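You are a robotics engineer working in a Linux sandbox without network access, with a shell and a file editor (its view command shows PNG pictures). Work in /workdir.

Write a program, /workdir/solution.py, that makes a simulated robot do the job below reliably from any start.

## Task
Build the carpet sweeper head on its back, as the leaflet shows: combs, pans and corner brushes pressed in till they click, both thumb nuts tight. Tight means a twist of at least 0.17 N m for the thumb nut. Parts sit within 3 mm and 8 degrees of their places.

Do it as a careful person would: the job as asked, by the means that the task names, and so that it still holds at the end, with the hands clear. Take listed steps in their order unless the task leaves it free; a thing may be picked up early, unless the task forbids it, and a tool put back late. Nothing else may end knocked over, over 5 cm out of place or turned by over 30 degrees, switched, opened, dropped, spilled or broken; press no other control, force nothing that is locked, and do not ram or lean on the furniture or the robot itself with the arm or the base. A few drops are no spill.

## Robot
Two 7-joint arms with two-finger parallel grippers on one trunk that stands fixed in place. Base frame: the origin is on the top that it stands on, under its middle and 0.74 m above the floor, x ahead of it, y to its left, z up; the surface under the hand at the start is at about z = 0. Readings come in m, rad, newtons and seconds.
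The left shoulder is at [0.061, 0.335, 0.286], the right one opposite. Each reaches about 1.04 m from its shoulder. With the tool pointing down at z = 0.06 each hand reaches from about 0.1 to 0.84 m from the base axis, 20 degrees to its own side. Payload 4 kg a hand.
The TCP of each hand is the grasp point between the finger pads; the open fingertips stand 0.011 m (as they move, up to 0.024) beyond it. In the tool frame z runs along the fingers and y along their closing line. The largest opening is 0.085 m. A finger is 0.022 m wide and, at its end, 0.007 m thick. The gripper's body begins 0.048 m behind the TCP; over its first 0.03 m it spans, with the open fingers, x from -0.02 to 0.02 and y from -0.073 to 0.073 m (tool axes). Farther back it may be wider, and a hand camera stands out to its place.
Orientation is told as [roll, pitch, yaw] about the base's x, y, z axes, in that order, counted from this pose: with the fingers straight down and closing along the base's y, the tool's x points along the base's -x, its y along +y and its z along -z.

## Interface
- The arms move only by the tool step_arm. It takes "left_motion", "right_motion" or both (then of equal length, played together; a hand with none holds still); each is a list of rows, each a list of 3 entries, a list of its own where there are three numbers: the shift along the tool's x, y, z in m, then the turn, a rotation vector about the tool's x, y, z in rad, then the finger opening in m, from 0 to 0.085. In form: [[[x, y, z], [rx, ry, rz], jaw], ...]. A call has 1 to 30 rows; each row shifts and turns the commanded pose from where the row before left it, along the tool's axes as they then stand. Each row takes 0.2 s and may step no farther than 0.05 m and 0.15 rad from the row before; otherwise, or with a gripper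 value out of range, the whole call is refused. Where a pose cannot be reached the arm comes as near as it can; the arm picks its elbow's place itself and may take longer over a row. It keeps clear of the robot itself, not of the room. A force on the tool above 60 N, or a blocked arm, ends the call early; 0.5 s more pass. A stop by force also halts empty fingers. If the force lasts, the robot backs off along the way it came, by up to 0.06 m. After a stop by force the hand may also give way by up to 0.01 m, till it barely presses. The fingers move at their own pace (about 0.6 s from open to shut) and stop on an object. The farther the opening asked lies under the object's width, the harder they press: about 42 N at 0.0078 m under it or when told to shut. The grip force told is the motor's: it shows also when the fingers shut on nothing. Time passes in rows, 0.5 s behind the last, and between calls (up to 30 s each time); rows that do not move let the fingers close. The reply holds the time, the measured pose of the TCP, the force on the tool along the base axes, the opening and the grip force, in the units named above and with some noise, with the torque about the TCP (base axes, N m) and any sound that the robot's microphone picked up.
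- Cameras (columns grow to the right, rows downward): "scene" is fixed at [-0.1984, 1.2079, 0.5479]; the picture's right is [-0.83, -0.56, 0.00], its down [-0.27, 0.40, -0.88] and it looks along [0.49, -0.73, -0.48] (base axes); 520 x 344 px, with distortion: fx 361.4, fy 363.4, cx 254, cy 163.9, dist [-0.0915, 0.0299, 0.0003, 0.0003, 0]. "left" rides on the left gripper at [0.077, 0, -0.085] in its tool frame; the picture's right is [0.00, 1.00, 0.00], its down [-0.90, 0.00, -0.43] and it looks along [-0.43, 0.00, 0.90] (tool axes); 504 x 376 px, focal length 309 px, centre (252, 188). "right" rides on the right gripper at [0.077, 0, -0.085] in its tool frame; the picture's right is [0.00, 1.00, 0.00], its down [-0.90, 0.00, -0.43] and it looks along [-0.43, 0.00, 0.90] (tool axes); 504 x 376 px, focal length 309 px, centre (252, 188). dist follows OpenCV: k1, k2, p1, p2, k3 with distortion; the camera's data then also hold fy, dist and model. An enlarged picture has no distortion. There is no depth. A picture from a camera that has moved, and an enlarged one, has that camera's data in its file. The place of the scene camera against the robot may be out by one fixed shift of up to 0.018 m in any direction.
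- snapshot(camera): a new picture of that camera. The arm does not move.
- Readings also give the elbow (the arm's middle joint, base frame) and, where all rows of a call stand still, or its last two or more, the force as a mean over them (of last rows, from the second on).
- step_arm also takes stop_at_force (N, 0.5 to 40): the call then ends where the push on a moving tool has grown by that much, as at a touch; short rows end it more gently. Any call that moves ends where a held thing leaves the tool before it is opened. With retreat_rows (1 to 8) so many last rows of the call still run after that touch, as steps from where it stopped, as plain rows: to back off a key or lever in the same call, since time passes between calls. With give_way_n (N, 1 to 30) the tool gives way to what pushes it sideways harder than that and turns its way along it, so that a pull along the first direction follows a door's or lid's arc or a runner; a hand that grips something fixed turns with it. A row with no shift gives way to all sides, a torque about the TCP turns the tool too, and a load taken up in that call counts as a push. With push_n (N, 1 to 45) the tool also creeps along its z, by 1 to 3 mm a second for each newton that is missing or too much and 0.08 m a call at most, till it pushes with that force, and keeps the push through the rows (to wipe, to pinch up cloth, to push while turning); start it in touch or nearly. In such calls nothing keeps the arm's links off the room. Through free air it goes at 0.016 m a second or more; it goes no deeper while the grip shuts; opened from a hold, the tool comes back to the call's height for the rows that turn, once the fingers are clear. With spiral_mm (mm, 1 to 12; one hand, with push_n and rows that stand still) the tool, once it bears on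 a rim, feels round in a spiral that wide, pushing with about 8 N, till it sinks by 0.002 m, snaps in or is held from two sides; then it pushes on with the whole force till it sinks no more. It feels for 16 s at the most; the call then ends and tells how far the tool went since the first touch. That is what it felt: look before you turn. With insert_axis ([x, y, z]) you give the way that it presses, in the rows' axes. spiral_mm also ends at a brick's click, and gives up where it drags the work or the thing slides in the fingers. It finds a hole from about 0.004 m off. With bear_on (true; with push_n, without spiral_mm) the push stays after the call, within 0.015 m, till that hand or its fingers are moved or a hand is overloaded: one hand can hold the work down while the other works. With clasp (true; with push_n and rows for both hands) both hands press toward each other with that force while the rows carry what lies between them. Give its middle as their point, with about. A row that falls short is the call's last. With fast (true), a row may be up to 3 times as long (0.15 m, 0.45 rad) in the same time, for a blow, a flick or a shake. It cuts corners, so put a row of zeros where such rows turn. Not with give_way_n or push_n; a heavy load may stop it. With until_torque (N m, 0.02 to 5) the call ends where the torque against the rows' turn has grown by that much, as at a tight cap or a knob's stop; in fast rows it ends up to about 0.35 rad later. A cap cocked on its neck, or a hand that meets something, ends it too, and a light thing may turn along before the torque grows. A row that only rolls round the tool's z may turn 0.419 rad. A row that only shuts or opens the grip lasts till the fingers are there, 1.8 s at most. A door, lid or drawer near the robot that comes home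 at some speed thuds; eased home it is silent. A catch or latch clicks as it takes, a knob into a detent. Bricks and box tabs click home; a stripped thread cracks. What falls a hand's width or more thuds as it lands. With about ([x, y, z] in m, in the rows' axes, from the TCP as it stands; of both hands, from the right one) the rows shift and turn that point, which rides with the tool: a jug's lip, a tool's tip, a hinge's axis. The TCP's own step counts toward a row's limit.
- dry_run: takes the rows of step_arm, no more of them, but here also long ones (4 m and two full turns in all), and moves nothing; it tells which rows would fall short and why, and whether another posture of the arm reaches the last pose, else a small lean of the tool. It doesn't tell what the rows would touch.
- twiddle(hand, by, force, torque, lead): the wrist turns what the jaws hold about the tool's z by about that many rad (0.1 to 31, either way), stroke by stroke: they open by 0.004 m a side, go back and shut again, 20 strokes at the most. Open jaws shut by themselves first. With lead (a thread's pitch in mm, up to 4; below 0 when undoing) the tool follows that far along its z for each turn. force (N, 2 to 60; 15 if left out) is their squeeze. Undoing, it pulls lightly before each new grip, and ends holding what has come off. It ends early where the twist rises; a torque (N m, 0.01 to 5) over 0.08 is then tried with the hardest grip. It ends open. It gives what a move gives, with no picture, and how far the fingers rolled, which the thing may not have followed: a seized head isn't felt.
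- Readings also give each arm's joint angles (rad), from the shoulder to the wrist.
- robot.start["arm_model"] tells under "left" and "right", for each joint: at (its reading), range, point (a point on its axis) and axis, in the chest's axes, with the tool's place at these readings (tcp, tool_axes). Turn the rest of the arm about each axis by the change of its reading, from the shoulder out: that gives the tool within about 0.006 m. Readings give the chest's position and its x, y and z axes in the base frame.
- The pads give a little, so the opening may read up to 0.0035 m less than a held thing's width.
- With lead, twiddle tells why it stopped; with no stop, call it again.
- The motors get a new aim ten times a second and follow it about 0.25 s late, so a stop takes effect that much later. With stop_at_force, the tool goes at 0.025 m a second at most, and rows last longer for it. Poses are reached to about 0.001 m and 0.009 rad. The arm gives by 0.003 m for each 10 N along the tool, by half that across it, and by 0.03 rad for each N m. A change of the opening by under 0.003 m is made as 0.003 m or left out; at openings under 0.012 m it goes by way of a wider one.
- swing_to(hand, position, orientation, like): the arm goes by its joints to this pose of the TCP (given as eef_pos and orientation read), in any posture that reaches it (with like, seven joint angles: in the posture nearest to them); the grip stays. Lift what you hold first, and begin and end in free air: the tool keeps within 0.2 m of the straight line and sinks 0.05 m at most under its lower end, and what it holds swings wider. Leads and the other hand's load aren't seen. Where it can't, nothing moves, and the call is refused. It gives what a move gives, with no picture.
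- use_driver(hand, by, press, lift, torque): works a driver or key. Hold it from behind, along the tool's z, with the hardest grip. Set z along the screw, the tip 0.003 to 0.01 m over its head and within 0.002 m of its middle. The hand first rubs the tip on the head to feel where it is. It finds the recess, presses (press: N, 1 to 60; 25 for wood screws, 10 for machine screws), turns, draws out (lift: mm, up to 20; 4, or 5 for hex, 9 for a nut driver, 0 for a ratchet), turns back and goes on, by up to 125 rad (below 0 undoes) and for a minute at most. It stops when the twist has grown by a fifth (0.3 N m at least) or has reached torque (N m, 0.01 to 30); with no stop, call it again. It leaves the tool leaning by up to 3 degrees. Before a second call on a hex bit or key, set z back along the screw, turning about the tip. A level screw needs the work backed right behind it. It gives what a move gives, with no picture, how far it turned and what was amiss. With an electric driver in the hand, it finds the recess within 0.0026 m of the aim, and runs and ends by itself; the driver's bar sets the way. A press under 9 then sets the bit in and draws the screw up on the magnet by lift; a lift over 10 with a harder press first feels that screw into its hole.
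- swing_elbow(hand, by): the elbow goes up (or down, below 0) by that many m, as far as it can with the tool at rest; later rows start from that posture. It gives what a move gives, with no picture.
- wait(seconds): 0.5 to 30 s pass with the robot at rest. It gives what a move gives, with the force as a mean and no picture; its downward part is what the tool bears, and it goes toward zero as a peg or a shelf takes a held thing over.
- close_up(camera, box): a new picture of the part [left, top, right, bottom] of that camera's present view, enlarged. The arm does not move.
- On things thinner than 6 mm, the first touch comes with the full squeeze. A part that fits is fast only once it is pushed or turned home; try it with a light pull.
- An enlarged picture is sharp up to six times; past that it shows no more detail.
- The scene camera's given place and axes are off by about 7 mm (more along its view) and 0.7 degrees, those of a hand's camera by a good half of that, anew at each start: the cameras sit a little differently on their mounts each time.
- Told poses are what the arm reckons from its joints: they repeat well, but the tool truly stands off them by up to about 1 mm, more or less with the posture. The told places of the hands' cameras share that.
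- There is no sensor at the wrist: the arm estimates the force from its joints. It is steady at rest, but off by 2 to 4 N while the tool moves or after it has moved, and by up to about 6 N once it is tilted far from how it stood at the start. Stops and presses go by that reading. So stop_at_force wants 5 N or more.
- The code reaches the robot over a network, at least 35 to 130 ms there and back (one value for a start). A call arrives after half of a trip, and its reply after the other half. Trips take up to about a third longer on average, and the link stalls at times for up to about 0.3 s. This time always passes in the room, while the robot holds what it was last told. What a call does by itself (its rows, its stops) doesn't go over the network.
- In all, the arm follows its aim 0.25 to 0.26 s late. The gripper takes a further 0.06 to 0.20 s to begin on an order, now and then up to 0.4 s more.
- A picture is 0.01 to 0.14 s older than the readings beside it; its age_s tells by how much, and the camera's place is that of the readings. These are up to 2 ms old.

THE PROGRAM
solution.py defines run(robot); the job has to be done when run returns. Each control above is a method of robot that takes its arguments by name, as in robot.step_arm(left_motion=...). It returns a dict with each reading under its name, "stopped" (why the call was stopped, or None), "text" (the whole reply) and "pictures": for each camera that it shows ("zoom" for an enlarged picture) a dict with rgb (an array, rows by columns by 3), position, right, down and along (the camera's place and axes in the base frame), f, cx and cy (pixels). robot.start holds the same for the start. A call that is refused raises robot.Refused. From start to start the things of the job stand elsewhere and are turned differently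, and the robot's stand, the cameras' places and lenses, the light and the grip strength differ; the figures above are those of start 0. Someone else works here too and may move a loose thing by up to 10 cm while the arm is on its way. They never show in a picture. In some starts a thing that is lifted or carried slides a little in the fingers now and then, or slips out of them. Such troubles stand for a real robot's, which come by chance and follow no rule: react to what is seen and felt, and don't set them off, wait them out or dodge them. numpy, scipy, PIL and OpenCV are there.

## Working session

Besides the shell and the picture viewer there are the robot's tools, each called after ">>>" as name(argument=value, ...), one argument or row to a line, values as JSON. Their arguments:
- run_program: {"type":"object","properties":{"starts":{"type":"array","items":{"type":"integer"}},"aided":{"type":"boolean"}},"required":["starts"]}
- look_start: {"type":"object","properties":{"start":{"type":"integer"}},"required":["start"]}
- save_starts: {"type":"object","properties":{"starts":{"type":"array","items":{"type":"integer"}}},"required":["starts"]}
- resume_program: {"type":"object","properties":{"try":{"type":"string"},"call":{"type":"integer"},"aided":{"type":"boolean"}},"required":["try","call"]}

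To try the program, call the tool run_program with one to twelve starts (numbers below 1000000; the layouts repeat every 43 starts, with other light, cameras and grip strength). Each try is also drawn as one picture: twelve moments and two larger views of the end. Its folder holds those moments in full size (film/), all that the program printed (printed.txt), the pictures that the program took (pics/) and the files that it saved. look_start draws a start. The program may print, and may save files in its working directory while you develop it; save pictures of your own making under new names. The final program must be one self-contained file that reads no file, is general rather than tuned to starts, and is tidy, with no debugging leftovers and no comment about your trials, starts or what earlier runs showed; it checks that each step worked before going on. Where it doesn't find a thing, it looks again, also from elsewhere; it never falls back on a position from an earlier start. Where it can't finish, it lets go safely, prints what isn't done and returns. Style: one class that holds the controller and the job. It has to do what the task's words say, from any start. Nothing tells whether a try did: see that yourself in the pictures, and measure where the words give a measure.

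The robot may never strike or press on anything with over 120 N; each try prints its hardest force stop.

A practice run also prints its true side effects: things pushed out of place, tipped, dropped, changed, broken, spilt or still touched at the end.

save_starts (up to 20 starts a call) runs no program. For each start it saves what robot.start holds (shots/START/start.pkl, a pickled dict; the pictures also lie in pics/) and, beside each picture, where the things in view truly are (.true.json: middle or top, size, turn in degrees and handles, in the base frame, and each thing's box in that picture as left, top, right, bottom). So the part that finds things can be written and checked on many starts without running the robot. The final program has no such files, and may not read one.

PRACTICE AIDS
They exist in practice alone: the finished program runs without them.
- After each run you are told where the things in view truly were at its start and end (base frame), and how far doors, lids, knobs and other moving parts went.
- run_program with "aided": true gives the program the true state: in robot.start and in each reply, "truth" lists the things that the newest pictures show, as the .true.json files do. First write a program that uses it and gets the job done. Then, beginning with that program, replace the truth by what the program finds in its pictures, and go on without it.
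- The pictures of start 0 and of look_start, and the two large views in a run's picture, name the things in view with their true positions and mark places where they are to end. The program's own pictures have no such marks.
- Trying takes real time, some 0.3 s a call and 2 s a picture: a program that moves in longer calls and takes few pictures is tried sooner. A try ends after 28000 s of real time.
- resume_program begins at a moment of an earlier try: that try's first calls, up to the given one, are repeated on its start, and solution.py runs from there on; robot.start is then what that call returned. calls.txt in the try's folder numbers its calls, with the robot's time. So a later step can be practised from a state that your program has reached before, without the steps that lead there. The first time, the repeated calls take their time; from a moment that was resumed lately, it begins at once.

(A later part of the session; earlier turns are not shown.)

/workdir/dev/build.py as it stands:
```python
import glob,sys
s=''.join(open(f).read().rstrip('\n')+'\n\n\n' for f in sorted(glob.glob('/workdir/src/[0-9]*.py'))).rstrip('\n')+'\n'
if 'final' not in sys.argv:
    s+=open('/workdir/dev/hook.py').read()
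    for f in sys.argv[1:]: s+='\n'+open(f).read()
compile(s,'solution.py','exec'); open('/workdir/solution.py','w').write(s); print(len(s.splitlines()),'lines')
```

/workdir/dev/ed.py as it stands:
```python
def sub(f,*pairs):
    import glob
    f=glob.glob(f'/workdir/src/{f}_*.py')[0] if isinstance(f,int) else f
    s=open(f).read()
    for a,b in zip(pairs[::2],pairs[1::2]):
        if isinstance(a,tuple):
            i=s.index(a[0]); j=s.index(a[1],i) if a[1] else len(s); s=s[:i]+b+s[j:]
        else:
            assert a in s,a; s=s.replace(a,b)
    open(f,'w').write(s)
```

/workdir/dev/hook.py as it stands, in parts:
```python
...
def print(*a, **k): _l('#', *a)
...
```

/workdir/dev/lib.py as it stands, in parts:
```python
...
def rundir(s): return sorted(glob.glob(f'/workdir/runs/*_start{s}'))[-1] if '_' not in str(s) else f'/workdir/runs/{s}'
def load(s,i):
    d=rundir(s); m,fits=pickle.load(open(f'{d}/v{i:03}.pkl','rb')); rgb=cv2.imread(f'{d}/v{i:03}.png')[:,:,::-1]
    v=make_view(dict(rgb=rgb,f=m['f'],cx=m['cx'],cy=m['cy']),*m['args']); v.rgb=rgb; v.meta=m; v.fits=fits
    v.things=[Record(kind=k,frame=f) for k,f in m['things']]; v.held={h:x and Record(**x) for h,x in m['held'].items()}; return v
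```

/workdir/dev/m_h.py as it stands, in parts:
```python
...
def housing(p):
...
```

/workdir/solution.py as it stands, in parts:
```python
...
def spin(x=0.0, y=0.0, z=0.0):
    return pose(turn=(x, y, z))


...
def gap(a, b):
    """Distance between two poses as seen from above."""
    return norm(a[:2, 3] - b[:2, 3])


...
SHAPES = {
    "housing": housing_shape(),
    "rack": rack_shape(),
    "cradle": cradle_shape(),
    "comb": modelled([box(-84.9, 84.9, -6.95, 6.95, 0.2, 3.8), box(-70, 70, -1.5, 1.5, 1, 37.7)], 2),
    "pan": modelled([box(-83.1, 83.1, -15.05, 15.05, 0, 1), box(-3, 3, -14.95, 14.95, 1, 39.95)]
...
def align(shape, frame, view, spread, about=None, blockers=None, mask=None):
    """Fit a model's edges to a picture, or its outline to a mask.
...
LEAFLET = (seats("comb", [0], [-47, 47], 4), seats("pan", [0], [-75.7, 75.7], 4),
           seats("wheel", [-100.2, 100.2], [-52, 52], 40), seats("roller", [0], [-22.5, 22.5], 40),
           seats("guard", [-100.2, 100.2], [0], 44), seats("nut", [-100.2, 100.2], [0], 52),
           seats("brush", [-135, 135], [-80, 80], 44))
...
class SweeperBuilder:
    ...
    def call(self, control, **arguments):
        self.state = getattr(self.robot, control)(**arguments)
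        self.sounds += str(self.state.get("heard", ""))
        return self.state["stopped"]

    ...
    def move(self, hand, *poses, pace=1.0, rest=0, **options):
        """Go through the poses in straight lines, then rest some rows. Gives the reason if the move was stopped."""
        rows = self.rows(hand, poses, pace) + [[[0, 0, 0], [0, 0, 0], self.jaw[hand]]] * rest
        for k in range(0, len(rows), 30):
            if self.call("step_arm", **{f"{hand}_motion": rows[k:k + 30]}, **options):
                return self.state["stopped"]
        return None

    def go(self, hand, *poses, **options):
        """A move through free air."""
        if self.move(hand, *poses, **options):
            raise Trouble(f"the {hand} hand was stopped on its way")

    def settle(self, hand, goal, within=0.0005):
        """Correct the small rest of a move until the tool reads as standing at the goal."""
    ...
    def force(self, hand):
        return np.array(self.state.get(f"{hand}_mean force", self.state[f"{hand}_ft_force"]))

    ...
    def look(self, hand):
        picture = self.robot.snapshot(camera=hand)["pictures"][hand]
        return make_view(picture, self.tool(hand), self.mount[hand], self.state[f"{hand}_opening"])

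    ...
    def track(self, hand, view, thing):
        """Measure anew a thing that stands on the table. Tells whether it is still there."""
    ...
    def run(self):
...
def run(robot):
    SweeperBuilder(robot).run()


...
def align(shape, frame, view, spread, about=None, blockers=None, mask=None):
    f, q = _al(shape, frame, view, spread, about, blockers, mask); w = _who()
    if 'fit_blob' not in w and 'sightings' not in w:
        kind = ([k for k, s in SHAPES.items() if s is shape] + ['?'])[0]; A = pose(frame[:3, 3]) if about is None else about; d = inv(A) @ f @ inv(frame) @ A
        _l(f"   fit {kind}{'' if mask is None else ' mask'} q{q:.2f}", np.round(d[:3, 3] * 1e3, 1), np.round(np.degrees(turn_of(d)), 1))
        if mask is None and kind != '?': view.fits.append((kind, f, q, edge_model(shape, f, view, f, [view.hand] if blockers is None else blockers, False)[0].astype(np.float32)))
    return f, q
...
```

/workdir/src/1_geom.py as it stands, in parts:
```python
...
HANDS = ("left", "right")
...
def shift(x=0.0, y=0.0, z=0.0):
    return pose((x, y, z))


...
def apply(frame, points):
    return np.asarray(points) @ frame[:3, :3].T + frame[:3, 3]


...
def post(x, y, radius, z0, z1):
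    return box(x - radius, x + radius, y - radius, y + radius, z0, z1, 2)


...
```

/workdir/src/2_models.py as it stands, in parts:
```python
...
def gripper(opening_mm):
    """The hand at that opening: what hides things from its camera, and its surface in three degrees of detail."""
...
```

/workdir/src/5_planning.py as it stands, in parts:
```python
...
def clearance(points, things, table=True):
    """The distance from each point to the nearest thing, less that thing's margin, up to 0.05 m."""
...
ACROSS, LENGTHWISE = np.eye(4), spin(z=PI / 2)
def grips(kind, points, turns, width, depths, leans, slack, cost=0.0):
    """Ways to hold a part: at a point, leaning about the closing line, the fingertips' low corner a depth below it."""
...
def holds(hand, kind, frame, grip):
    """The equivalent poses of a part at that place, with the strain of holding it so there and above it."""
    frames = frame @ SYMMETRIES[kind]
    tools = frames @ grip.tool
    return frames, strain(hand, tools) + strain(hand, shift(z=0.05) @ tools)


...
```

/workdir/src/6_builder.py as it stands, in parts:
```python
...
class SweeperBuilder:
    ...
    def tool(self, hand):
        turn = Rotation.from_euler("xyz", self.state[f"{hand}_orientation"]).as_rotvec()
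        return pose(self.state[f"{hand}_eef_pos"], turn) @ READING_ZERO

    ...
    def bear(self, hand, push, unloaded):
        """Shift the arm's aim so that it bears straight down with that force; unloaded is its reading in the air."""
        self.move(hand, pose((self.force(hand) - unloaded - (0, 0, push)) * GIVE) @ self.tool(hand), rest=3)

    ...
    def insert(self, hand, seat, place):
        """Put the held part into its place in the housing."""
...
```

View /workdir/v/a.png

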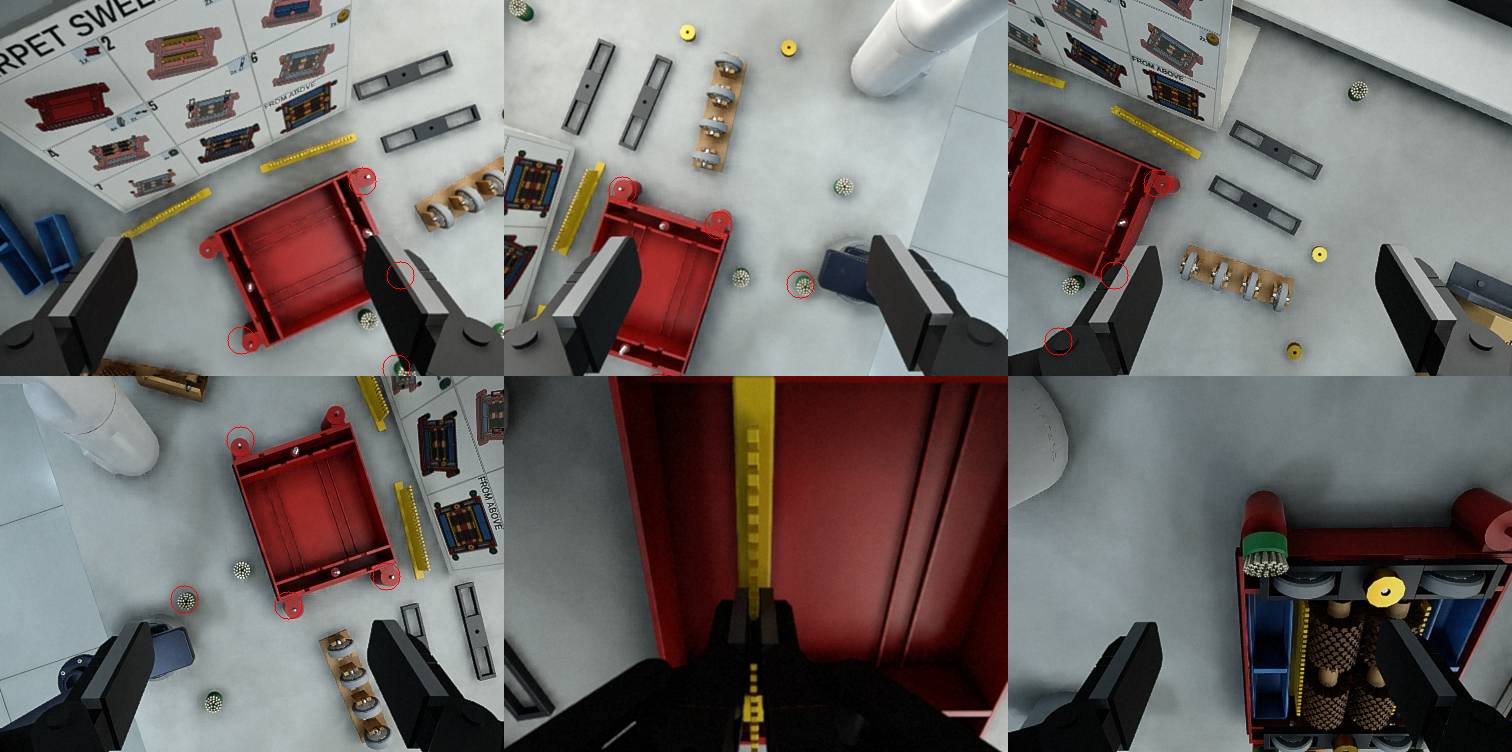

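```bash
cd /workdir; cat > dev/t_x.py <<'E'
import sys; sys.path.insert(0,'dev')
from lib import *
n=len(glob.glob(rundir(20)+'/v*.pkl')); v=load(20,n)
b=[t for t in v.things if t.kind=='brush'][0]; others=[t for t in v.things if t is not b]
G=grips("brush", [(0, 0, 6)], [ACROSS], 27.8, [4.2], (0.15,0.3,0.45,0.6,0.8), 3)
for hand in HANDS:
  for g in G:
    fr,c=holds(hand,'brush',b.frame,g); best=(-1,)
    for f,cc in zip(fr,c):
        if cc<np.inf:
            h=gripper(34); T=f@g.tool
            cl=[min(clearance(apply(T@shift(z=-k),p),others).min() for k in (0,.03))*1e3 for p in (h.fingers,h.links,h.body)]
            if cl[2]>best[0]: best=(cl[2],np.round(cl,1),round(cc,2),T[:3,2])
    print(hand,round(np.arcsin(g.tool[0,2]),2),np.isfinite(c).sum(),best[1:])
E
python3 dev/t_x.py
```

```text
left 0.0 0 ()
left -0.15 12 ()
left 0.15 8 ()
left -0.3 15 ()
left 0.3 10 ()
left -0.45 15 ()
left 0.45 4 ()
left -0.6 15 (array([ 2.3, 17.4,  2.2]), np.float64(0.85), array([-0.56, -0.04, -0.83]))
left 0.6 0 ()
left -0.8 17 (array([ -5.7, -25.7,   4.6]), np.float64(3.77), array([ 0.64, -0.32, -0.7 ]))
left 0.8 0 ()
right 0.0 22 ()
right -0.15 19 ()
right 0.15 16 ()
right -0.3 18 ()
right 0.3 14 ()
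right -0.45 23 ()
right 0.45 14 (array([  1.2, -18.1,  -0.7]), np.float64(3.72), array([ 0.33, -0.29, -0.9 ]))
right -0.6 20 (array([ 2.3, 25. ,  7. ]), np.float64(0.85), array([-0.25, -0.51, -0.83]))
right 0.6 11 (array([ 2.3, 17.4,  3.6]), np.float64(3.65), array([-0.56, -0.04, -0.83]))
right -0.8 19 (array([ 2.2, 25.2,  4.6]), np.float64(1.51), array([-0.47, -0.54, -0.7 ]))
right 0.8 8 (array([  1.2, -16.7,  13.6]), np.float64(5.2), array([ 0.54, -0.47, -0.7 ]))
```

```bash
cd /workdir; cat > dev/resume.py <<'E'
"""resume.py RUN VIEW script.py : build solution.py that restores the builder's state of that view and runs _exp(b)."""
import sys,pickle,base64,subprocess,glob
sys.path.insert(0,'/workdir/dev'); from lib import rundir
d=rundir(sys.argv[1]); i=int(sys.argv[2]); L=lambda k:pickle.load(open(f'{d}/v{k:03}.pkl','rb'))[0]
m=L(i); mounts={}
for k in range(1,len(glob.glob(d+'/v*.pkl'))+1):
    a=L(k)['args']
    if k>8: mounts[a[1].tobytes()]=a[1]
st=m.get('state') or dict(things=m['things'],held=m['held'],mount=m['args'][1])
open('/tmp/_res.py','w').write(f"import base64\n_S=_pk.loads(base64.b64decode({base64.b64encode(pickle.dumps(st))!r}))\n"+open('/workdir/dev/restore.py').read()+open(sys.argv[3]).read())
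subprocess.run(['python3','/workdir/dev/build.py','/tmp/_res.py']); print('try',d,'call',m['call'])
E
cat > dev/restore.py <<'E'
def _dev(b):
    b.things=[Record(kind=k,frame=f,base=None) for k,f in _S['things']]; b.housing=[t for t in b.things if t.kind=='housing'][0]
    for t in b.things:
        if t.kind in SHAPES and t is not b.housing and gap(t.frame,b.housing.frame)<.16 and t.frame[2,3]>.003: t.base=b.housing
    b.held={h:x and Record(**x) for h,x in _S['held'].items()}; b.mount=dict.fromkeys(HANDS,_S['mount'])
    for h in HANDS:
        if b.held[h]: b.jaw[h]=0
    b.call('wait',seconds=0.5); _exp(b)
E
cat > dev/x_nut.py <<'E'
def _exp(b):
    h='right'; held=b.held[h]; held.tool_part=shift(-0.0015,0,0.0025)@held.tool_part
    v=b.look(h); f,q=align(SHAPES['nut'],v.tool@held.tool_part,v,(.002,.0003,.0001,.001,.001,.001),about=v.tool); held.tool_part=inv(v.tool)@f; b.track(h,v,b.housing)
    print('tool_part',held.tool_part[:3,3]*1e3)
    seat=min([b.housing.frame@s.place for s in LEAFLET[5]],key=lambda s:gap(s,b.tool(h)))
    base=b.tool(h)@held.tool_part; base[:3,3]=seat[:3,3]
    def goal(dz,ang,off=(0,0)): return shift(off[0],off[1],dz)@base@spin(z=-ang)@inv(held.tool_part)
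    def st(w):
        b.call('wait',seconds=0.5); d=(b.tool(h)@held.tool_part)[:3,3]-seat[:3,3]
        print(w,'d',d*1e3,'F',b.force(h)-U,'T',np.array(b.state[h+'_torque']),'j7',b.state[h+'_joint angles'][6],'o',b.state[h+'_opening']); return d
    U=np.zeros(3)
    for off,turns in (((0,0),(0,.5,1.5,3,5.2)),((.0015,0),(0,1.5,3,5.2)),((0,.0025),(0,1.5,5.2)),((-.004,0),(0,5.2))):
        a0=-2.6; print('=== off',off)
        b.go(h,goal(.012,0,off)); b.go(h,goal(.012,a0,off)); b.settle(h,goal(.010,a0,off)); b.move(h,rest=3); U=b.force(h); st('above')
        b.move(h,goal(0,a0,off),pace=.04,stop_at_force=6); st('touch'); last=0
        for t in turns:
            n=int((t-last)/.14)+1; z=(b.tool(h)@held.tool_part)[2,3]-seat[2,3]
            b.move(h,*[goal(z,a0+last+(t-last)*(k+1)/n,off) for k in range(n)],rest=2,push_n=5); last=t
            d=st(f'turned {t}')
            b.move(h,shift(z=.003)@b.tool(h),pace=.03,rest=2); e=st('   pull'); b.move(h,shift(z=d[2]-e[2])@b.tool(h),pace=.03,rest=1)
            if t==turns[-1]:
                v=b.look(h); print([x for x in b.robot.truth if x['name'] in('thumb nut','sweeper housing')] if b.robot.truth else '')
        z=(b.tool(h)@held.tool_part)[2,3]-seat[2,3]; n=42
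        b.move(h,*[goal(z+.0012*(k+1)/n,a0+last-(last+.3)*(k+1)/n,off) for k in range(n)],rest=2); st('back')
        b.move(h,shift(z=.006)@b.tool(h),pace=.03,rest=2); st('lift'); v=b.look(h); b.track(h,v,b.housing); seat[:3,3]=base[:3,3]=min([b.housing.frame@s.place for s in LEAFLET[5]],key=lambda s:gap(s,b.tool(h)))[:3,3]
E
python3 dev/resume.py 011_start1 59 dev/x_nut.py; sed -n 442,446p runs/011_start1/calls.txt
```

```text
1344 lines
try /workdir/runs/011_start1 call 444
442 642.6 s dry_run
443 648.2 s step_arm
444 648.2 s snapshot
445 649.7 s step_arm
446 650.7 s step_arm
```

>>> resume_program(
  try="runs/011_start1",
  call=443,
  aided=true,
)

```text
start 1: the program ran to its end; ended at 883 s after 141 calls; force stops 1, the hardest at 70 N; side effects: sweeper nut0 is still touched; picture: runs/012_start1/film.png
truly, at the start (base frame, m): sweeper housing middle [0.268, 0.157, 0.03], turned 90.0 degrees; brush roller middle [0.157, 0.439, 0.028], turned -86.0 degrees; wheel guard middle [0.56, -0.195, 0.004], turned 1.0 degrees; brush roller middle [0.229, 0.443, 0.028], turned -86.0 degrees; wheel guard middle [0.332, -0.173, 0.004], turned 6.0 degrees; sweeper wheel middle [0.249, -0.031, 0.03], turned -93.0 degrees; sweeper wheel middle [0.246, -0.083, 0.03], turned -93.0 degrees; sweeper wheel middle [0.244, -0.135, 0.03], turned -93.0 degrees; sweeper wheel middle [0.24, -0.187, 0.03], turned -93.0 degrees; brush comb middle [0.439, 0.291, 0.019], turned -76.0 degrees; dust pan middle [0.34, 0.427, 0.02], turned -99.0 degrees; thumb nut middle [0.473, -0.397, 0.005], turned -67.0 degrees; brush comb middle [0.439, 0.037, 0.005], turned -113.0 degrees; dust pan middle [0.522, 0.492, 0.02], turned -157.0 degrees; thumb nut middle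 [0.462, -0.276, 0.005], turned -84.0 degrees; corner brush middle [0.327, -0.051, 0.01], turned 74.0 degrees
truly, at the end (base frame, m): sweeper housing middle [0.266, 0.152, 0.03], turned 86.0 degrees; brush roller middle [0.288, 0.151, 0.04], turned 86.0 degrees; wheel guard middle [0.272, 0.252, 0.048], turned 86.0 degrees; brush roller middle [0.243, 0.154, 0.04], turned 86.0 degrees; wheel guard middle [0.259, 0.052, 0.048], turned 87.0 degrees; sweeper wheel middle [0.22, 0.255, 0.04], turned -94.0 degrees; sweeper wheel middle [0.208, 0.056, 0.04], turned -94.0 degrees; sweeper wheel middle [0.324, 0.248, 0.04], turned -94.0 degrees; brush comb middle [0.313, 0.149, 0.023], turned -94.0 degrees; dust pan middle [0.19, 0.157, 0.024], turned -94.0 degrees; thumb nut middle [0.266, 0.252, 0.071], turned -171.0 degrees; brush comb middle [0.219, 0.155, 0.023], turned 86.0 degrees; dust pan middle [0.341, 0.147, 0.024], turned 86.0 degrees; corner brush middle [0.244, -0.282, 0.01], turned 88.0 degrees; corner brush middle [0.327, -0.051, 0.01], turned 74.0 degrees; roller holder middle [0.192, 0.441, 0.016], turned -86.0 degrees
turned 5.2 d [-4.76 -0.06  2.92] F [-2.47 -0.99  6.95] T [-0.29 -0.02  0.08] j7 -3.063 o 0.0231
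# [{'name': 'sweeper housing', 'centre': [0.266, 0.152, 0.03], 'size': [0.3, 0.202, 0.06], 'yaw': 86.0, 'tilt': 0, 'foot_top_z': [0.0, 0.061]}, {'name': 'thumb nut', 'centre': [0.266, 0.251, 0.066], 'size': [0.025, 0.025, 0.01], 'yaw': -120.0, 'tilt': 0, 'foot_top_z': [0.06, 0.071]}, {'name': 'thumb nut', 'centre': [0.462, -0.276, 0.005], 'size': [0.025, 0.025, 0.01], 'yaw': -84.0, 'tilt': 0, 'foot_top_z': [0.0, 0.011]}]
# back d [-3.98 -0.68  2.72] F [-0.1  -1.65  0.57] T [0.12 0.21 0.06] j7 2.232 o 0.0231
# lift d [-4.28 -0.88  8.22] F [-1.63 -1.81 -0.6 ] T [ 0.14  0.03 -0.01] j7 2.231 o 0.0231
 real 484
```

```bash
cd /workdir; grep -E '^#|stopped|heard' runs/012_start1/log.txt | sed -E "s/'size.{30,36}'yaw/'yaw/g; s/'name': //g; s/ +/ /g" | cut -c1-290
```

```text
# tool_part [-1.53 -0.06 28.65]
# === off (0, 0)
# above d [0.23 0.43 9.79] F [-0.02 0. -0.01] T [-0.25 0.11 0. ] j7 0.874 o 0.0231
c10 t662 r _dev/_exp n6 [264.9 260. 85.8] F [0.4, 1.2, 0.7] o23.1 g47 stopped in row 6 (right hand): the force on the tool changed by as much as was asked; the commanded pose now lies on the row's line, as far along as the tool got
# touch d [0.13 0.1 4.1 ] F [-0.17 -1.31 2.08] T [-0.09 0.16 0.12] j7 0.873 o 0.0231
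# turned 0 d [0.16 0.48 4.09] F [ 0.29 -2.73 5.29] T [-0.15 0.22 0.1 ] j7 0.869 o 0.0231
# pull d [0.03 0.33 4.09] F [ 0.73 -0.73 0.58] T [-0.12 0.24 0.11] j7 0.871 o 0.0231
# turned 0.5 d [ 0.81 -0.29 4. ] F [-0.68 -2.58 5.67] T [-0.08 -0.01 0.07] j7 0.398 o 0.0231
# pull d [-0.06 -0.33 3.8 ] F [-1.95 -2.48 1.58] T [0.02 0.06 0.08] j7 0.401 o 0.0231
# turned 1.5 d [ 0.7 -0.12 4.18] F [-0.98 -0.71 5.75] T [-0.23 -0.11 0.1 ] j7 -0.494 o 0.0231
# pull d [-1.13 0.02 3.79] F [-1.57 -2.29 1.64] T [ 0.06 -0.02 0.05] j7 -0.497 o 0.0231
# turned 3 d [2. 0.75 4.19] F [ 0.73 -1.9 6.53] T [-0.11 0.25 0.01] j7 -1.831 o 0.0231
# pull d [0.7 0.25 4.09] F [-0.01 -1.99 1.25] T [ 0.1 0.22 -0.01] j7 -1.833 o 0.0231
c32 t693 r _dev/_exp n18 [234.8 237.3 77.4] F [-2.1, -0.6, -0.2] o23.1 g46 stops so far: 1, the hardest at 70 N | stopped in row 17 (right hand): the force on the tool passed its limit at 70 N (the readings are from after the stop); the commanded pose is now the measured one | right hand o
# turned 5.2 d [-31.53 -23.11 -4.32] F [-2.4 -2.55 0.85] T [ 0.24 -0.16 0.04] j7 -3.067 o 0.0231
# pull d [-31.49 -22.85 -2.22] F [-0.74 -0.43 0.74] T [-0.12 0.02 0.05] j7 -3.063 o 0.0231
# [{'sweeper housing', 'centre': [0.252, 0.149, 0.03], 'size': [0.3, 0.202, 0.06], 'yaw': 91.0, 'tilt': 0, 'foot_top_z': [0.0, 0.061]}, {'thumb nut', 'centre': [0.233, 0.234, 0.059], 'size': [0.025, 0.025, 0.01], 'yaw': -113.0, 'tilt': 2, 'foot_top_z': [0.053, 0.065]}, {'thumb nut', 'centr
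# back d [ 0.54 -0.63 -3.9 ] F [-2.27 -3.6 1.76] T [ 0.08 -0.09 0.05] j7 2.18 o 0.0231
# lift d [ 0.56 -0.07 2. ] F [-0.86 -1.38 -0.4 ] T [ 0.01 -0.07 0.09] j7 2.183 o 0.0231
# === off (0.0015, 0)
# above d [ 1.41 -0.14 9.95] F [ 0.01 0.02 -0.02] T [-0.04 -0.17 -0.01] j7 1.925 o 0.0231
c52 t730 r _dev/_exp n6 [274.5 249.3 85.1] F [1.3, 0.1, 0.7] o23.1 g46 stops so far: 1, the hardest at 70 N | stopped in row 6 (right hand): the force on the tool changed by as much as was asked; the commanded pose now lies on the row's line, as far along as the tool got
# touch d [ 1.91 -0.21 2.74] F [ 2.96 -1.06 -0.13] T [ 0.04 0.31 -0.04] j7 1.936 o 0.0231
# turned 0 d [ 1.96 -0.24 2.65] F [ 3.64 -3.37 4.46] T [-0.02 0.28 -0.03] j7 1.934 o 0.0231
# pull d [0.93 0.41 2.84] F [-0.42 0.56 -0.5 ] T [-0.05 -0.17 -0.08] j7 1.934 o 0.0231
# turned 1.5 d [1.8 0.66 2.94] F [ 0.93 -0.2 3.07] T [-0.15 0.09 0.13] j7 0.464 o 0.0231
# pull d [1.8 0.66 2.94] F [ 1.67 1.04 -2.38] T [-0.11 0.08 0.12] j7 0.464 o 0.0231
# turned 3 d [1.26 0.26 2.94] F [-1.13 -0.23 5.54] T [-0.25 -0.12 0.07] j7 -1.007 o 0.0231
# pull d [ 1.36 -0.04 2.94] F [0.65 1.15 1.73] T [-0.23 -0.12 0.04] j7 -1.007 o 0.0231
# turned 5.2 d [ 1.28 -0.82 2.85] F [ 1.73 -0.89 5.76] T [-0.04 0.09 0.04] j7 -3.063 o 0.0231
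# pull d [ 1.14 -0.95 2.85] F [ 1.83 0.11 -0.16] T [-0.05 0.04 0.05] j7 -3.061 o 0.0231
# [{'sweeper housing', 'centre': [0.267, 0.148, 0.03], 'size': [0.3, 0.202, 0.06], 'yaw': 86.0, 'tilt': 0, 'foot_top_z': [0.0, 0.061]}, {'thumb nut', 'centre': [0.273, 0.246, 0.066], 'size': [0.025, 0.025, 0.01], 'yaw': -121.0, 'tilt': 4, 'foot_top_z': [0.059, 0.072]}, {'thumb nut', 'centr
# back d [1.93 0.17 3.65] F [ 1.48 -1.34 -2.26] T [0.31 0.05 0.06] j7 2.241 o 0.0231
# lift d [ 1.63 -0.43 8.95] F [ 1.84 0.02 -2.62] T [0.1 0.04 0.02] j7 2.238 o 0.0231
# === off (0, 0.0025)
# above d [ 0.21 2.35 10.42] F [ 0. -0.03 -0.02] T [0.1 0.12 0.08] j7 1.941 o 0.0231
c88 t790 r _dev/_exp n6 [272.4 251.9 85.3] F [-0.4, 3.3, 1.5] o23.1 g47 stops so far: 1, the hardest at 70 N | stopped in row 6 (right hand): the force on the tool changed by as much as was asked; the commanded pose now lies on the row's line, as far along as the tool got
# touch d [-0.36 2.67 3.02] F [-0.7 3.21 2.37] T [-0.39 0.04 -0.02] j7 1.937 o 0.0231
# turned 0 d [-0.08 2.41 3.01] F [-0.53 2.95 6.08] T [-0.23 0.15 -0.01] j7 1.944 o 0.0231
# pull d [-0.18 2.14 3.61] F [-0.09 2.52 2.24] T [-0.24 0.1 -0.01] j7 1.941 o 0.0231
# turned 1.5 d [1.49 2.63 2.8 ] F [-0.66 0.22 5.53] T [-0.01 -0.07 0.03] j7 0.466 o 0.0231
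# pull d [0.59 2.3 2.9 ] F [-0.66 0.88 0.81] T [-0.02 -0.09 0.06] j7 0.473 o 0.0231
# turned 5.2 d [0.07 2.39 0.32] F [-0.18 -2.81 5.64] T [0.11 0.14 0.16] j7 -3.063 o 0.0231
# pull d [0.07 2.39 0.32] F [-0.07 -0.66 -1.87] T [0.23 0.13 0.16] j7 -3.061 o 0.0231
# [{'sweeper housing', 'centre': [0.266, 0.149, 0.03], 'size': [0.3, 0.202, 0.06], 'yaw': 86.0, 'tilt': 0, 'foot_top_z': [0.0, 0.061]}, {'thumb nut', 'centre': [0.272, 0.249, 0.063], 'size': [0.025, 0.025, 0.01], 'yaw': -121.0, 'tilt': 0, 'foot_top_z': [0.058, 0.068]}, {'thumb nut', 'centr
# back d [-0.21 3.38 0.61] F [-0.26 2.33 -0.43] T [-0.26 0.04 0.05] j7 2.224 o 0.0231
# lift d [-0.11 3.28 7.31] F [-0.84 1.09 -1.65] T [-0.05 -0.04 0.02] j7 2.22 o 0.0231
# === off (-0.004, 0)
# above d [-3.85 -0. 9.72] F [0. 0.01 0.01] T [-0.21 0.17 0. ] j7 1.932 o 0.0231
c122 t848 r _dev/_exp n5 [267.6 254. 85.1] F [0.4, 0.2, 1.4] o23.1 g47 stops so far: 1, the hardest at 70 N | stopped in row 5 (right hand): the force on the tool changed by as much as was asked; the commanded pose now lies on the row's line, as far along as the tool got
# touch d [-3.59 0.23 2.62] F [-0.56 -1.85 2.05] T [0.01 0.16 0.06] j7 1.929 o 0.0231
# turned 0 d [-3.81 0.15 2.62] F [ 0.25 -1.83 5.02] T [0. 0.11 0.05] j7 1.929 o 0.0231
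# pull d [-4.39 0.03 3.52] F [ 0.84 -1.37 1.23] T [-0.03 0.35 0.02] j7 1.927 o 0.0231
# turned 5.2 d [-4.76 -0.06 2.92] F [-2.47 -0.99 6.95] T [-0.29 -0.02 0.08] j7 -3.063 o 0.0231
# pull d [-3.83 0.19 2.92] F [-0.12 -0.72 -0.16] T [-0.06 0.18 0.09] j7 -3.06 o 0.0231
# [{'sweeper housing', 'centre': [0.266, 0.152, 0.03], 'size': [0.3, 0.202, 0.06], 'yaw': 86.0, 'tilt': 0, 'foot_top_z': [0.0, 0.061]}, {'thumb nut', 'centre': [0.266, 0.251, 0.066], 'size': [0.025, 0.025, 0.01], 'yaw': -120.0, 'tilt': 0, 'foot_top_z': [0.06, 0.071]}, {'thumb nut', 'centre
# back d [-3.98 -0.68 2.72] F [-0.1 -1.65 0.57] T [0.12 0.21 0.06] j7 2.232 o 0.0231
# lift d [-4.28 -0.88 8.22] F [-1.63 -1.81 -0.6 ] T [ 0.14 0.03 -0.01] j7 2.231 o 0.0231
```

```bash
cd /workdir; python3 - <<'E'
import sys; sys.path.insert(0,'dev')
from ed import sub
sub(2,'post(0, 0, 12.15, 0, 10.5)','post(0, 0, 12.4, 0, 10.5)')
E
cat > dev/x_nut.py <<'E'
def _exp(b):
    h='right'; held=b.held[h]
    v=b.look(h); f,q=align(SHAPES['nut'],v.tool@held.tool_part,v,(.002,.0003,.0001,.001,.001,.001),about=v.tool); held.tool_part=inv(v.tool)@f; b.track(h,v,b.housing)
    print('tool_part',held.tool_part[:3,3]*1e3)
    def getseat(): return min([b.housing.frame@s.place for s in LEAFLET[5]],key=lambda s:gap(s,b.tool(h)))
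    seat=getseat(); base=b.tool(h)@held.tool_part; base[:3,3]=seat[:3,3]
    def goal(dz,ang,off=(0,0)): return shift(off[0],off[1],dz)@base@spin(z=-ang)@inv(held.tool_part)
    def st(w):
        d=(b.tool(h)@held.tool_part)[:3,3]-seat[:3,3]
        print(w,'d',np.round(d*1e3,1),'F',np.round(b.force(h)-U,1),'Tz',b.state[h+'_torque'][2],'j7',b.state[h+'_joint angles'][6]); return d
    U=np.zeros(3); j7=lambda:b.state[h+'_joint angles'][6]
    a0=0
    for k in range(3):
        a0-=2.5-j7(); b.go(h,*[goal(.02,a) for a in np.linspace(a0+2.5-j7(),a0,8)],rest=1)
    for off,turns,da,sp in (((0,0),(0,.3,.8,1.6,3,4.6),0,0),((.003,0),(0,.8,1.6,3),1.5,4),((0,-.0012),(0,.8,1.6,3,4.2),.5,0),((-.002,.002),(0,1.5),2.5,4)):
        print('=== off',off); a1=a0+da
        b.go(h,goal(.014,a1,off)); v=b.look(h); b.track(h,v,b.housing); seat[:3,3]=base[:3,3]=getseat()[:3,3]
        b.settle(h,goal(.012,a1,off)); b.move(h,rest=3); U=b.force(h); st('above')
        b.move(h,goal(0,a1,off),pace=.04,stop_at_force=6); b.bear(h,3,U); d=st('touch'); last=0
        if sp:
            b.call('step_arm',right_motion=[[[0,0,0],[0,0,0],0]]*3,push_n=8,spiral_mm=sp); b.bear(h,3,U); d=st('spiral')
        for t in turns:
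            n=int((t-last)/.14)+1
            if t: b.move(h,*[goal(d[2],a1+last+(t-last)*(k+1)/n,d[:2]) for k in range(n)],rest=2,push_n=4); last=t
            b.move(h,rest=3); d=st(f'turned {t}')
            b.bear(h,-3,U); e=st('   pull')
            b.move(h,shift(z=-.004)@b.tool(h),pace=.04,stop_at_force=6); b.bear(h,3,U); d=st('   down')
        n=int(last/.12)+3
        b.move(h,*[goal(d[2]+.001*(k+1)/n,a1+last-(last+.3)*(k+1)/n,d[:2]) for k in range(n)],rest=3); st('back')
        b.move(h,shift(z=.008)@b.tool(h),pace=.03,rest=3); st('lift'); v=b.look(h)
        print([(x['centre'],x['yaw'],x['tilt']) for x in b.robot.truth if x['name'] in('thumb nut','sweeper housing')])
E
python3 dev/resume.py 011_start1 59 dev/x_nut.py
```

```text
1350 lines
try /workdir/runs/011_start1 call 444
```

>>> resume_program(
  try="runs/011_start1",
  call=443,
  aided=true,
)

```text
start 1: the program ran to its end; ended at 899 s after 139 calls; force stops 0; side effects: sweeper nut0 is still touched; picture: runs/013_start1/film.png
truly, at the start (base frame, m): sweeper housing middle [0.268, 0.157, 0.03], turned 90.0 degrees; brush roller middle [0.157, 0.439, 0.028], turned -86.0 degrees; wheel guard middle [0.56, -0.195, 0.004], turned 1.0 degrees; brush roller middle [0.229, 0.443, 0.028], turned -86.0 degrees; wheel guard middle [0.332, -0.173, 0.004], turned 6.0 degrees; sweeper wheel middle [0.249, -0.031, 0.03], turned -93.0 degrees; sweeper wheel middle [0.246, -0.083, 0.03], turned -93.0 degrees; sweeper wheel middle [0.244, -0.135, 0.03], turned -93.0 degrees; sweeper wheel middle [0.24, -0.187, 0.03], turned -93.0 degrees; brush comb middle [0.439, 0.291, 0.019], turned -76.0 degrees; dust pan middle [0.34, 0.427, 0.02], turned -99.0 degrees; thumb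 nut middle [0.473, -0.397, 0.005], turned -67.0 degrees; brush comb middle [0.439, 0.037, 0.005], turned -113.0 degrees; dust pan middle [0.522, 0.492, 0.02], turned -157.0 degrees; thumb nut middle [0.462, -0.276, 0.005], turned -84.0 degrees; corner brush middle [0.327, -0.051, 0.01], turned 74.0 degrees
truly, at the end (base frame, m): sweeper housing middle [0.267, 0.143, 0.03], turned 90.0 degrees; brush roller middle [0.289, 0.143, 0.04], turned 90.0 degrees; wheel guard middle [0.267, 0.243, 0.048], turned 90.0 degrees; brush roller middle [0.244, 0.143, 0.04], turned 90.0 degrees; wheel guard middle [0.266, 0.043, 0.048], turned 90.0 degrees; sweeper wheel middle [0.215, 0.243, 0.04], turned -90.0 degrees; sweeper wheel middle [0.215, 0.043, 0.04], turned -90.0 degrees; sweeper wheel middle [0.319, 0.243, 0.04], turned -90.0 degrees; brush comb middle [0.314, 0.143, 0.023], turned -90.0 degrees; dust pan middle [0.191, 0.144, 0.024], turned -90.0 degrees; thumb nut middle [0.266, 0.243, 0.07], turned 143.0 degrees; brush comb middle [0.22, 0.144, 0.023], turned 90.0 degrees; dust pan middle [0.342, 0.143, 0.024], turned 90.0 degrees; corner brush middle [0.244, -0.282, 0.01], turned 88.0 degrees; roller holder middle [0.192, 0.441, 0.016], turned -86.0 degrees; sweeper leaflet middle [0.609, 0.15, 0.133], turned -90.0 degrees
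# above d [-2.   2.2 11.6] F [0. 0. 0.] Tz 0.04 j7 0.267
# touch d [-1.9  2.8  5.9] F [ 1.3 -0.1  1.2] Tz 0.05 j7 0.265
# spiral d [ 3.5 -6.   3.2] F [1.4 5.1 5.2] Tz 0.0 j7 0.288
# turned 0 d [ 3.5 -6.   3.2] F [1.6 5.1 5.2] Tz 0.0 j7 0.288
# turned 1.5 d [ 2.3 -6.9  3. ] F [0.9 2.  4. ] Tz 0.0 j7 -1.026
# back d [ 2.8 -7.3  3.1] F [ 1.2 -0.3  4.5] Tz 0.03 j7 0.559
# lift d [ 2.6 -8.   9.6] F [ 0.6  0.8 -0.7] Tz 0.01 j7 0.559
# [([0.267, 0.143, 0.03], 90.0, 0), ([0.266, 0.243, 0.07], 143.0, 0), ([0.462, -0.276, 0.005], -84.0, 0)]
 real 466
```

```bash
cd /workdir; grep -E '^#|heard|spiral|limit|rror' runs/013_start1/log.txt | sed -E "s/ +/ /g" | cut -c1-330
```

```text
# tool_part [-0.07 -0.06 26.18]
# === off (0, 0)
# above d [ 0.1 -0.3 12.8] F [0. 0. 0.] Tz 0.05 j7 2.501
# touch d [0.5 0.2 4.5] F [-2. -0.9 2.2] Tz 0.09 j7 2.492
# turned 0 d [0.6 0.3 4.5] F [-2. -0.5 1.9] Tz 0.09 j7 2.492
# pull d [0.4 0.3 6.9] F [-0.1 -0. -1.4] Tz 0.05 j7 2.492
# down d [0.4 0.4 4.6] F [ 1. -1.7 2. ] Tz 0.04 j7 2.492
# turned 0.3 d [0.7 0.2 4.6] F [-1.7 -1.1 2.1] Tz -0.04 j7 2.213
# pull d [0.2 0. 4.6] F [ 0.1 1.3 -1.1] Tz -0.02 j7 2.211
# down d [ 0.2 -0. 4.6] F [-1.1 -0.5 1.3] Tz -0.04 j7 2.213
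# turned 0.8 d [ 0.3 -0.4 4.5] F [0.4 0.1 3.9] Tz 0.06 j7 1.735
# pull d [ 0.3 -0.4 4.5] F [ 0.6 1.8 -2. ] Tz 0.05 j7 1.735
# down d [ 0.3 -0.3 4.5] F [-0.1 -0.9 4. ] Tz 0.07 j7 1.735
# turned 1.6 d [ 0.3 -0.7 4.4] F [-1.8 -3.7 3. ] Tz 0.08 j7 0.991
# pull d [-0.1 -0.7 4.5] F [ 0.4 -0.2 -1.8] Tz 0.08 j7 0.991
# down d [-0.2 -0.7 4.4] F [-0.5 -1.7 0.8] Tz 0.08 j7 0.991
# turned 3 d [-0.8 -1. 4.4] F [ 0.6 -1. 4.3] Tz 0.16 j7 -0.283
# pull d [-0.8 -1. 4.4] F [ 0.8 0.9 -1.5] Tz 0.16 j7 -0.283
# down d [-0.8 -0.9 4.4] F [0.1 0.4 3.1] Tz 0.18 j7 -0.29
# turned 4.6 d [-1. -0.1 4. ] F [-0.7 1.2 3.7] Tz 0.02 j7 -1.686
# pull d [-1. -0.4 4. ] F [-0.4 1.2 0.8] Tz 0.0 j7 -1.686
# down d [-1. -0.4 4. ] F [-1. 0.3 5.1] Tz 0.0 j7 -1.686
# back d [-0.2 -0.4 4.4] F [0.6 2. 4.4] Tz 0.06 j7 2.808
# lift d [-0.5 -0.9 8.3] F [ 1. -0.1 -1.6] Tz 0.06 j7 2.812
# [([0.266, 0.158, 0.03], 91.0, 0), ([0.265, 0.258, 0.067], -74.0, 1), ([0.462, -0.276, 0.005], -84.0, 0)]
# === off (0.003, 0)
# above d [ 3.1 -0.2 12. ] F [0. 0. 0.] Tz -0.07 j7 1.119
# touch d [3.1 0.2 5.9] F [-1.6 -0.5 2.1] Tz 0.01 j7 1.119
# spiral d [ 2.4 -3.4 3.1] F [0.8 3.9 8.6] Tz 0.02 j7 1.108
# turned 0 d [ 2.4 -3.4 3.1] F [0.8 3.9 8.5] Tz 0.03 j7 1.108
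# pull d [ 1.7 -5.3 3. ] F [-1.3 1.9 -2.1] Tz 0.02 j7 1.107
# down d [ 1.8 -5.3 3. ] F [-1.4 -0.5 1.6] Tz 0.02 j7 1.105
# turned 0.8 d [ 1.5 -5.6 2.9] F [-2.7 1.2 4.5] Tz 0.04 j7 0.401
# pull d [ 1.5 -5.6 2.9] F [-1.1 4. -1.4] Tz 0.01 j7 0.401
# down d [ 1.5 -5.6 2.9] F [-1.5 1.6 3.3] Tz 0.03 j7 0.401
# turned 1.6 d [ 1.2 -5.4 2.8] F [-1.4 -2.2 7. ] Tz -0.01 j7 -0.312
# pull d [ 1.2 -5.4 2.8] F [-0.5 0.8 0.1] Tz 0.0 j7 -0.312
# down d [ 1.2 -5.4 2.8] F [-0.9 -1.3 4.7] Tz 0.0 j7 -0.312
# turned 3 d [ 0.9 -4.9 2.6] F [-4.6 2.2 6.3] Tz 0.02 j7 -1.534
# pull d [ 0.4 -5.3 2.5] F [-2.2 2.8 -0.6] Tz 0.03 j7 -1.534
# down d [ 0.4 -5.3 2.5] F [-1.8 1.2 4.2] Tz 0.03 j7 -1.534
# back d [-0.4 -5.5 2.8] F [ 1.3 -1.3 5.3] Tz 0.02 j7 1.408
# lift d [ 0.3 -5.6 8.5] F [ 0.2 -1.2 -0. ] Tz 0.03 j7 1.41
# [([0.266, 0.154, 0.03], 91.0, 0), ([0.265, 0.253, 0.069], -160.0, 0), ([0.462, -0.276, 0.005], -84.0, 0)]
# === off (0, -0.0012)
# above d [-0.1 -1.1 12.2] F [0. 0. 0.] Tz 0.03 j7 2.073
# touch d [ 0.5 -1.3 5.8] F [-0. 0.3 1.1] Tz 0.08 j7 2.063
# turned 0 d [ 0.5 -1.3 5.8] F [-0.1 0.3 1.1] Tz 0.09 j7 2.063
# pull d [ 0.2 -1.4 7. ] F [-0.2 0.2 0.4] Tz 0.08 j7 2.063
# down d [ 0.6 -1.2 5.9] F [-0.3 -0.7 1.7] Tz 0.06 j7 2.063
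# turned 0.8 d [ 0.6 -1.2 3.2] F [-1.8 -0.4 5.4] Tz 0.05 j7 1.326
# pull d [-0.4 -2. 3.2] F [-0.2 1.6 -2.2] Tz 0.07 j7 1.325
# down d [ 0.2 -1.7 3.4] F [-0.5 -2.2 3.7] Tz 0.03 j7 1.326
# turned 1.6 d [-0. -1.9 3.3] F [-0.3 -2.4 5.7] Tz 0.03 j7 0.604
# pull d [-0. -1.9 3.3] F [ 0.2 -0.3 0.6] Tz 0.02 j7 0.606
# down d [-0. -1.9 3.3] F [-0.4 -2.3 5.5] Tz 0.02 j7 0.606
# turned 3 d [-0.5 -1.8 3.1] F [0.4 1.6 5.8] Tz -0.01 j7 -0.635
# pull d [-0.4 -2.4 3. ] F [0.3 2.6 0.2] Tz -0.03 j7 -0.635
# down d [-0.4 -2.4 2.9] F [-0.1 0.4 4.5] Tz -0.01 j7 -0.634
# turned 4.2 d [-0.3 -1.7 2.9] F [-0.3 -0.2 5.2] Tz 0.02 j7 -1.663
# pull d [-0.4 -2.5 3. ] F [-0.1 0.4 -0.9] Tz 0.01 j7 -1.663
# down d [-0.4 -2.5 3. ] F [-0.7 -2.3 3.5] Tz 0.0 j7 -1.662
# back d [ 0. -1.7 3.4] F [ 0.1 -2. 5. ] Tz -0.03 j7 2.363
# lift d [-0.4 -2.6 8.8] F [ 1.1 -1.7 1.2] Tz 0.04 j7 2.363
# [([0.266, 0.151, 0.03], 91.0, 0), ([0.264, 0.25, 0.069], -102.0, 1), ([0.462, -0.276, 0.005], -84.0, 0)]
# === off (-0.002, 0.002)
# above d [-2. 2.2 11.6] F [0. 0. 0.] Tz 0.04 j7 0.267
# touch d [-1.9 2.8 5.9] F [ 1.3 -0.1 1.2] Tz 0.05 j7 0.265
# spiral d [ 3.5 -6. 3.2] F [1.4 5.1 5.2] Tz 0.0 j7 0.288
# turned 0 d [ 3.5 -6. 3.2] F [1.6 5.1 5.2] Tz 0.0 j7 0.288
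# pull d [ 2.7 -7.3 3.2] F [1.6 3.4 1.3] Tz 0.04 j7 0.284
# down d [ 2.6 -7.3 3.2] F [0.7 0.6 2.2] Tz 0.02 j7 0.284
# turned 1.5 d [ 2.3 -6.9 3. ] F [0.9 2. 4. ] Tz 0.0 j7 -1.026
# pull d [ 2.3 -6.8 3. ] F [1.1 1.4 1. ] Tz -0.03 j7 -1.025
# down d [ 2.3 -6.8 3. ] F [ 0.4 -1. 5.4] Tz -0.04 j7 -1.025
# back d [ 2.8 -7.3 3.1] F [ 1.2 -0.3 4.5] Tz 0.03 j7 0.559
# lift d [ 2.6 -8. 9.6] F [ 0.6 0.8 -0.7] Tz 0.01 j7 0.559
# [([0.267, 0.143, 0.03], 90.0, 0), ([0.266, 0.243, 0.07], 143.0, 0), ([0.462, -0.276, 0.005], -84.0, 0)]
```

```bash
cd /workdir
cat > dev/x_tq.py <<'E'
def _exp(b):
    h='right'; b.held[h]=None; b.jaw[h]=.0348
    def tr(w):
        b.look(h); print(w,[(x['centre'],x['yaw']) for x in b.robot.truth if x['name'] in('thumb nut','sweeper housing') and x['centre'][1]>0])
    tr('start')
    for tq in (.05,.1,.14,.18,.22,.26,.3,.35,.4,.5,.7,1.0):
        b.call('twiddle',hand=h,by=12,force=15,torque=tq,lead=1.0); tr(tq)
E
python3 dev/resume.py 011_start4 60 dev/x_tq.py
```

```text
1326 lines
try /workdir/runs/011_start4 call 402
```

>>> resume_program(
  try="runs/011_start4",
  call=397,
  aided=true,
)

```text
start 4: the program ran to its end; ended at 932 s after 26 calls; force stops 0; side effects: none; picture: runs/014_start4/film.png
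truly, at the start (base frame, m): sweeper housing middle [0.268, 0.235, 0.03], turned -91.0 degrees; brush roller middle [0.078, 0.547, 0.028], turned -93.0 degrees; wheel guard middle [0.03, 0.18, 0.004], turned -169.0 degrees; brush roller middle [0.15, 0.543, 0.028], turned -93.0 degrees; wheel guard middle [0.205, -0.225, 0.004], turned -96.0 degrees; sweeper wheel middle [0.181, -0.098, 0.03], turned -92.0 degrees; sweeper wheel middle [0.178, -0.15, 0.03], turned -92.0 degrees; brush comb middle [0.394, 0.368, 0.019], turned -90.0 degrees; dust pan middle [0.274, 0.514, 0.02], turned -109.0 degrees; thumb nut middle [0.497, -0.086, 0.005], turned -113.0 degrees; brush comb middle [0.425, 0.088, 0.019], turned -89.0 degrees; dust pan middle [0.453, 0.586, 0.02], turned 123.0 degrees; thumb nut middle [0.547, -0.112, 0.005], turned 149.0 degrees; corner brush middle [0.372, -0.037, 0.01], turned -14.0 degrees; corner brush middle [0.362, -0.109, 0.01], turned 100.0 degrees; corner brush middle [0.429, -0.066, 0.01], turned -25.0 degrees
truly, at the end (base frame, m): sweeper housing middle [0.308, 0.21, 0.03], turned -142.0 degrees; brush roller middle [0.323, 0.192, 0.04], turned 38.0 degrees; wheel guard middle [0.229, 0.148, 0.048], turned 38.0 degrees; brush roller middle [0.295, 0.228, 0.04], turned 38.0 degrees; wheel guard middle [0.388, 0.271, 0.048], turned -142.0 degrees; sweeper wheel middle [0.198, 0.189, 0.04], turned -142.0 degrees; sweeper wheel middle [0.355, 0.312, 0.04], turned -142.0 degrees; sweeper wheel middle [0.419, 0.23, 0.04], turned -142.0 degrees; sweeper wheel middle [0.261, 0.106, 0.04], turned -142.0 degrees; brush comb middle [0.337, 0.173, 0.023], turned 38.0 degrees; dust pan middle [0.262, 0.269, 0.024], turned -142.0 degrees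; thumb nut middle [0.23, 0.148, 0.057], turned 175.0 degrees; brush comb middle [0.279, 0.247, 0.023], turned -142.0 degrees; dust pan middle [0.355, 0.15, 0.024], turned 38.0 degrees; thumb nut middle [0.547, -0.112, 0.005], turned 149.0 degrees; corner brush middle [0.362, -0.109, 0.01], turned 100.0 degrees
# 0.22 [([0.266, 0.236, 0.03], -92.0), ([0.263, 0.136, 0.057], -117.0)]
# 0.26 [([0.266, 0.236, 0.03], -92.0), ([0.263, 0.136, 0.057], -119.0)]
# 0.3 [([0.27, 0.236, 0.03], -94.0), ([0.263, 0.136, 0.057], -122.0)]
# 0.35 [([0.273, 0.235, 0.03], -95.0), ([0.264, 0.135, 0.057], -125.0)]
# 0.4 [([0.317, 0.219, 0.03], -123.0), ([0.262, 0.135, 0.057], -154.0)]
# 0.5 [([0.325, 0.212, 0.03], -129.0), ([0.261, 0.135, 0.057], -165.0)]
# 0.7 [([0.323, 0.212, 0.03], -133.0), ([0.255, 0.138, 0.057], -175.0)]
# 1.0 [([0.308, 0.21, 0.03], -142.0), ([0.23, 0.148, 0.057], 175.0)]
 real 356
```

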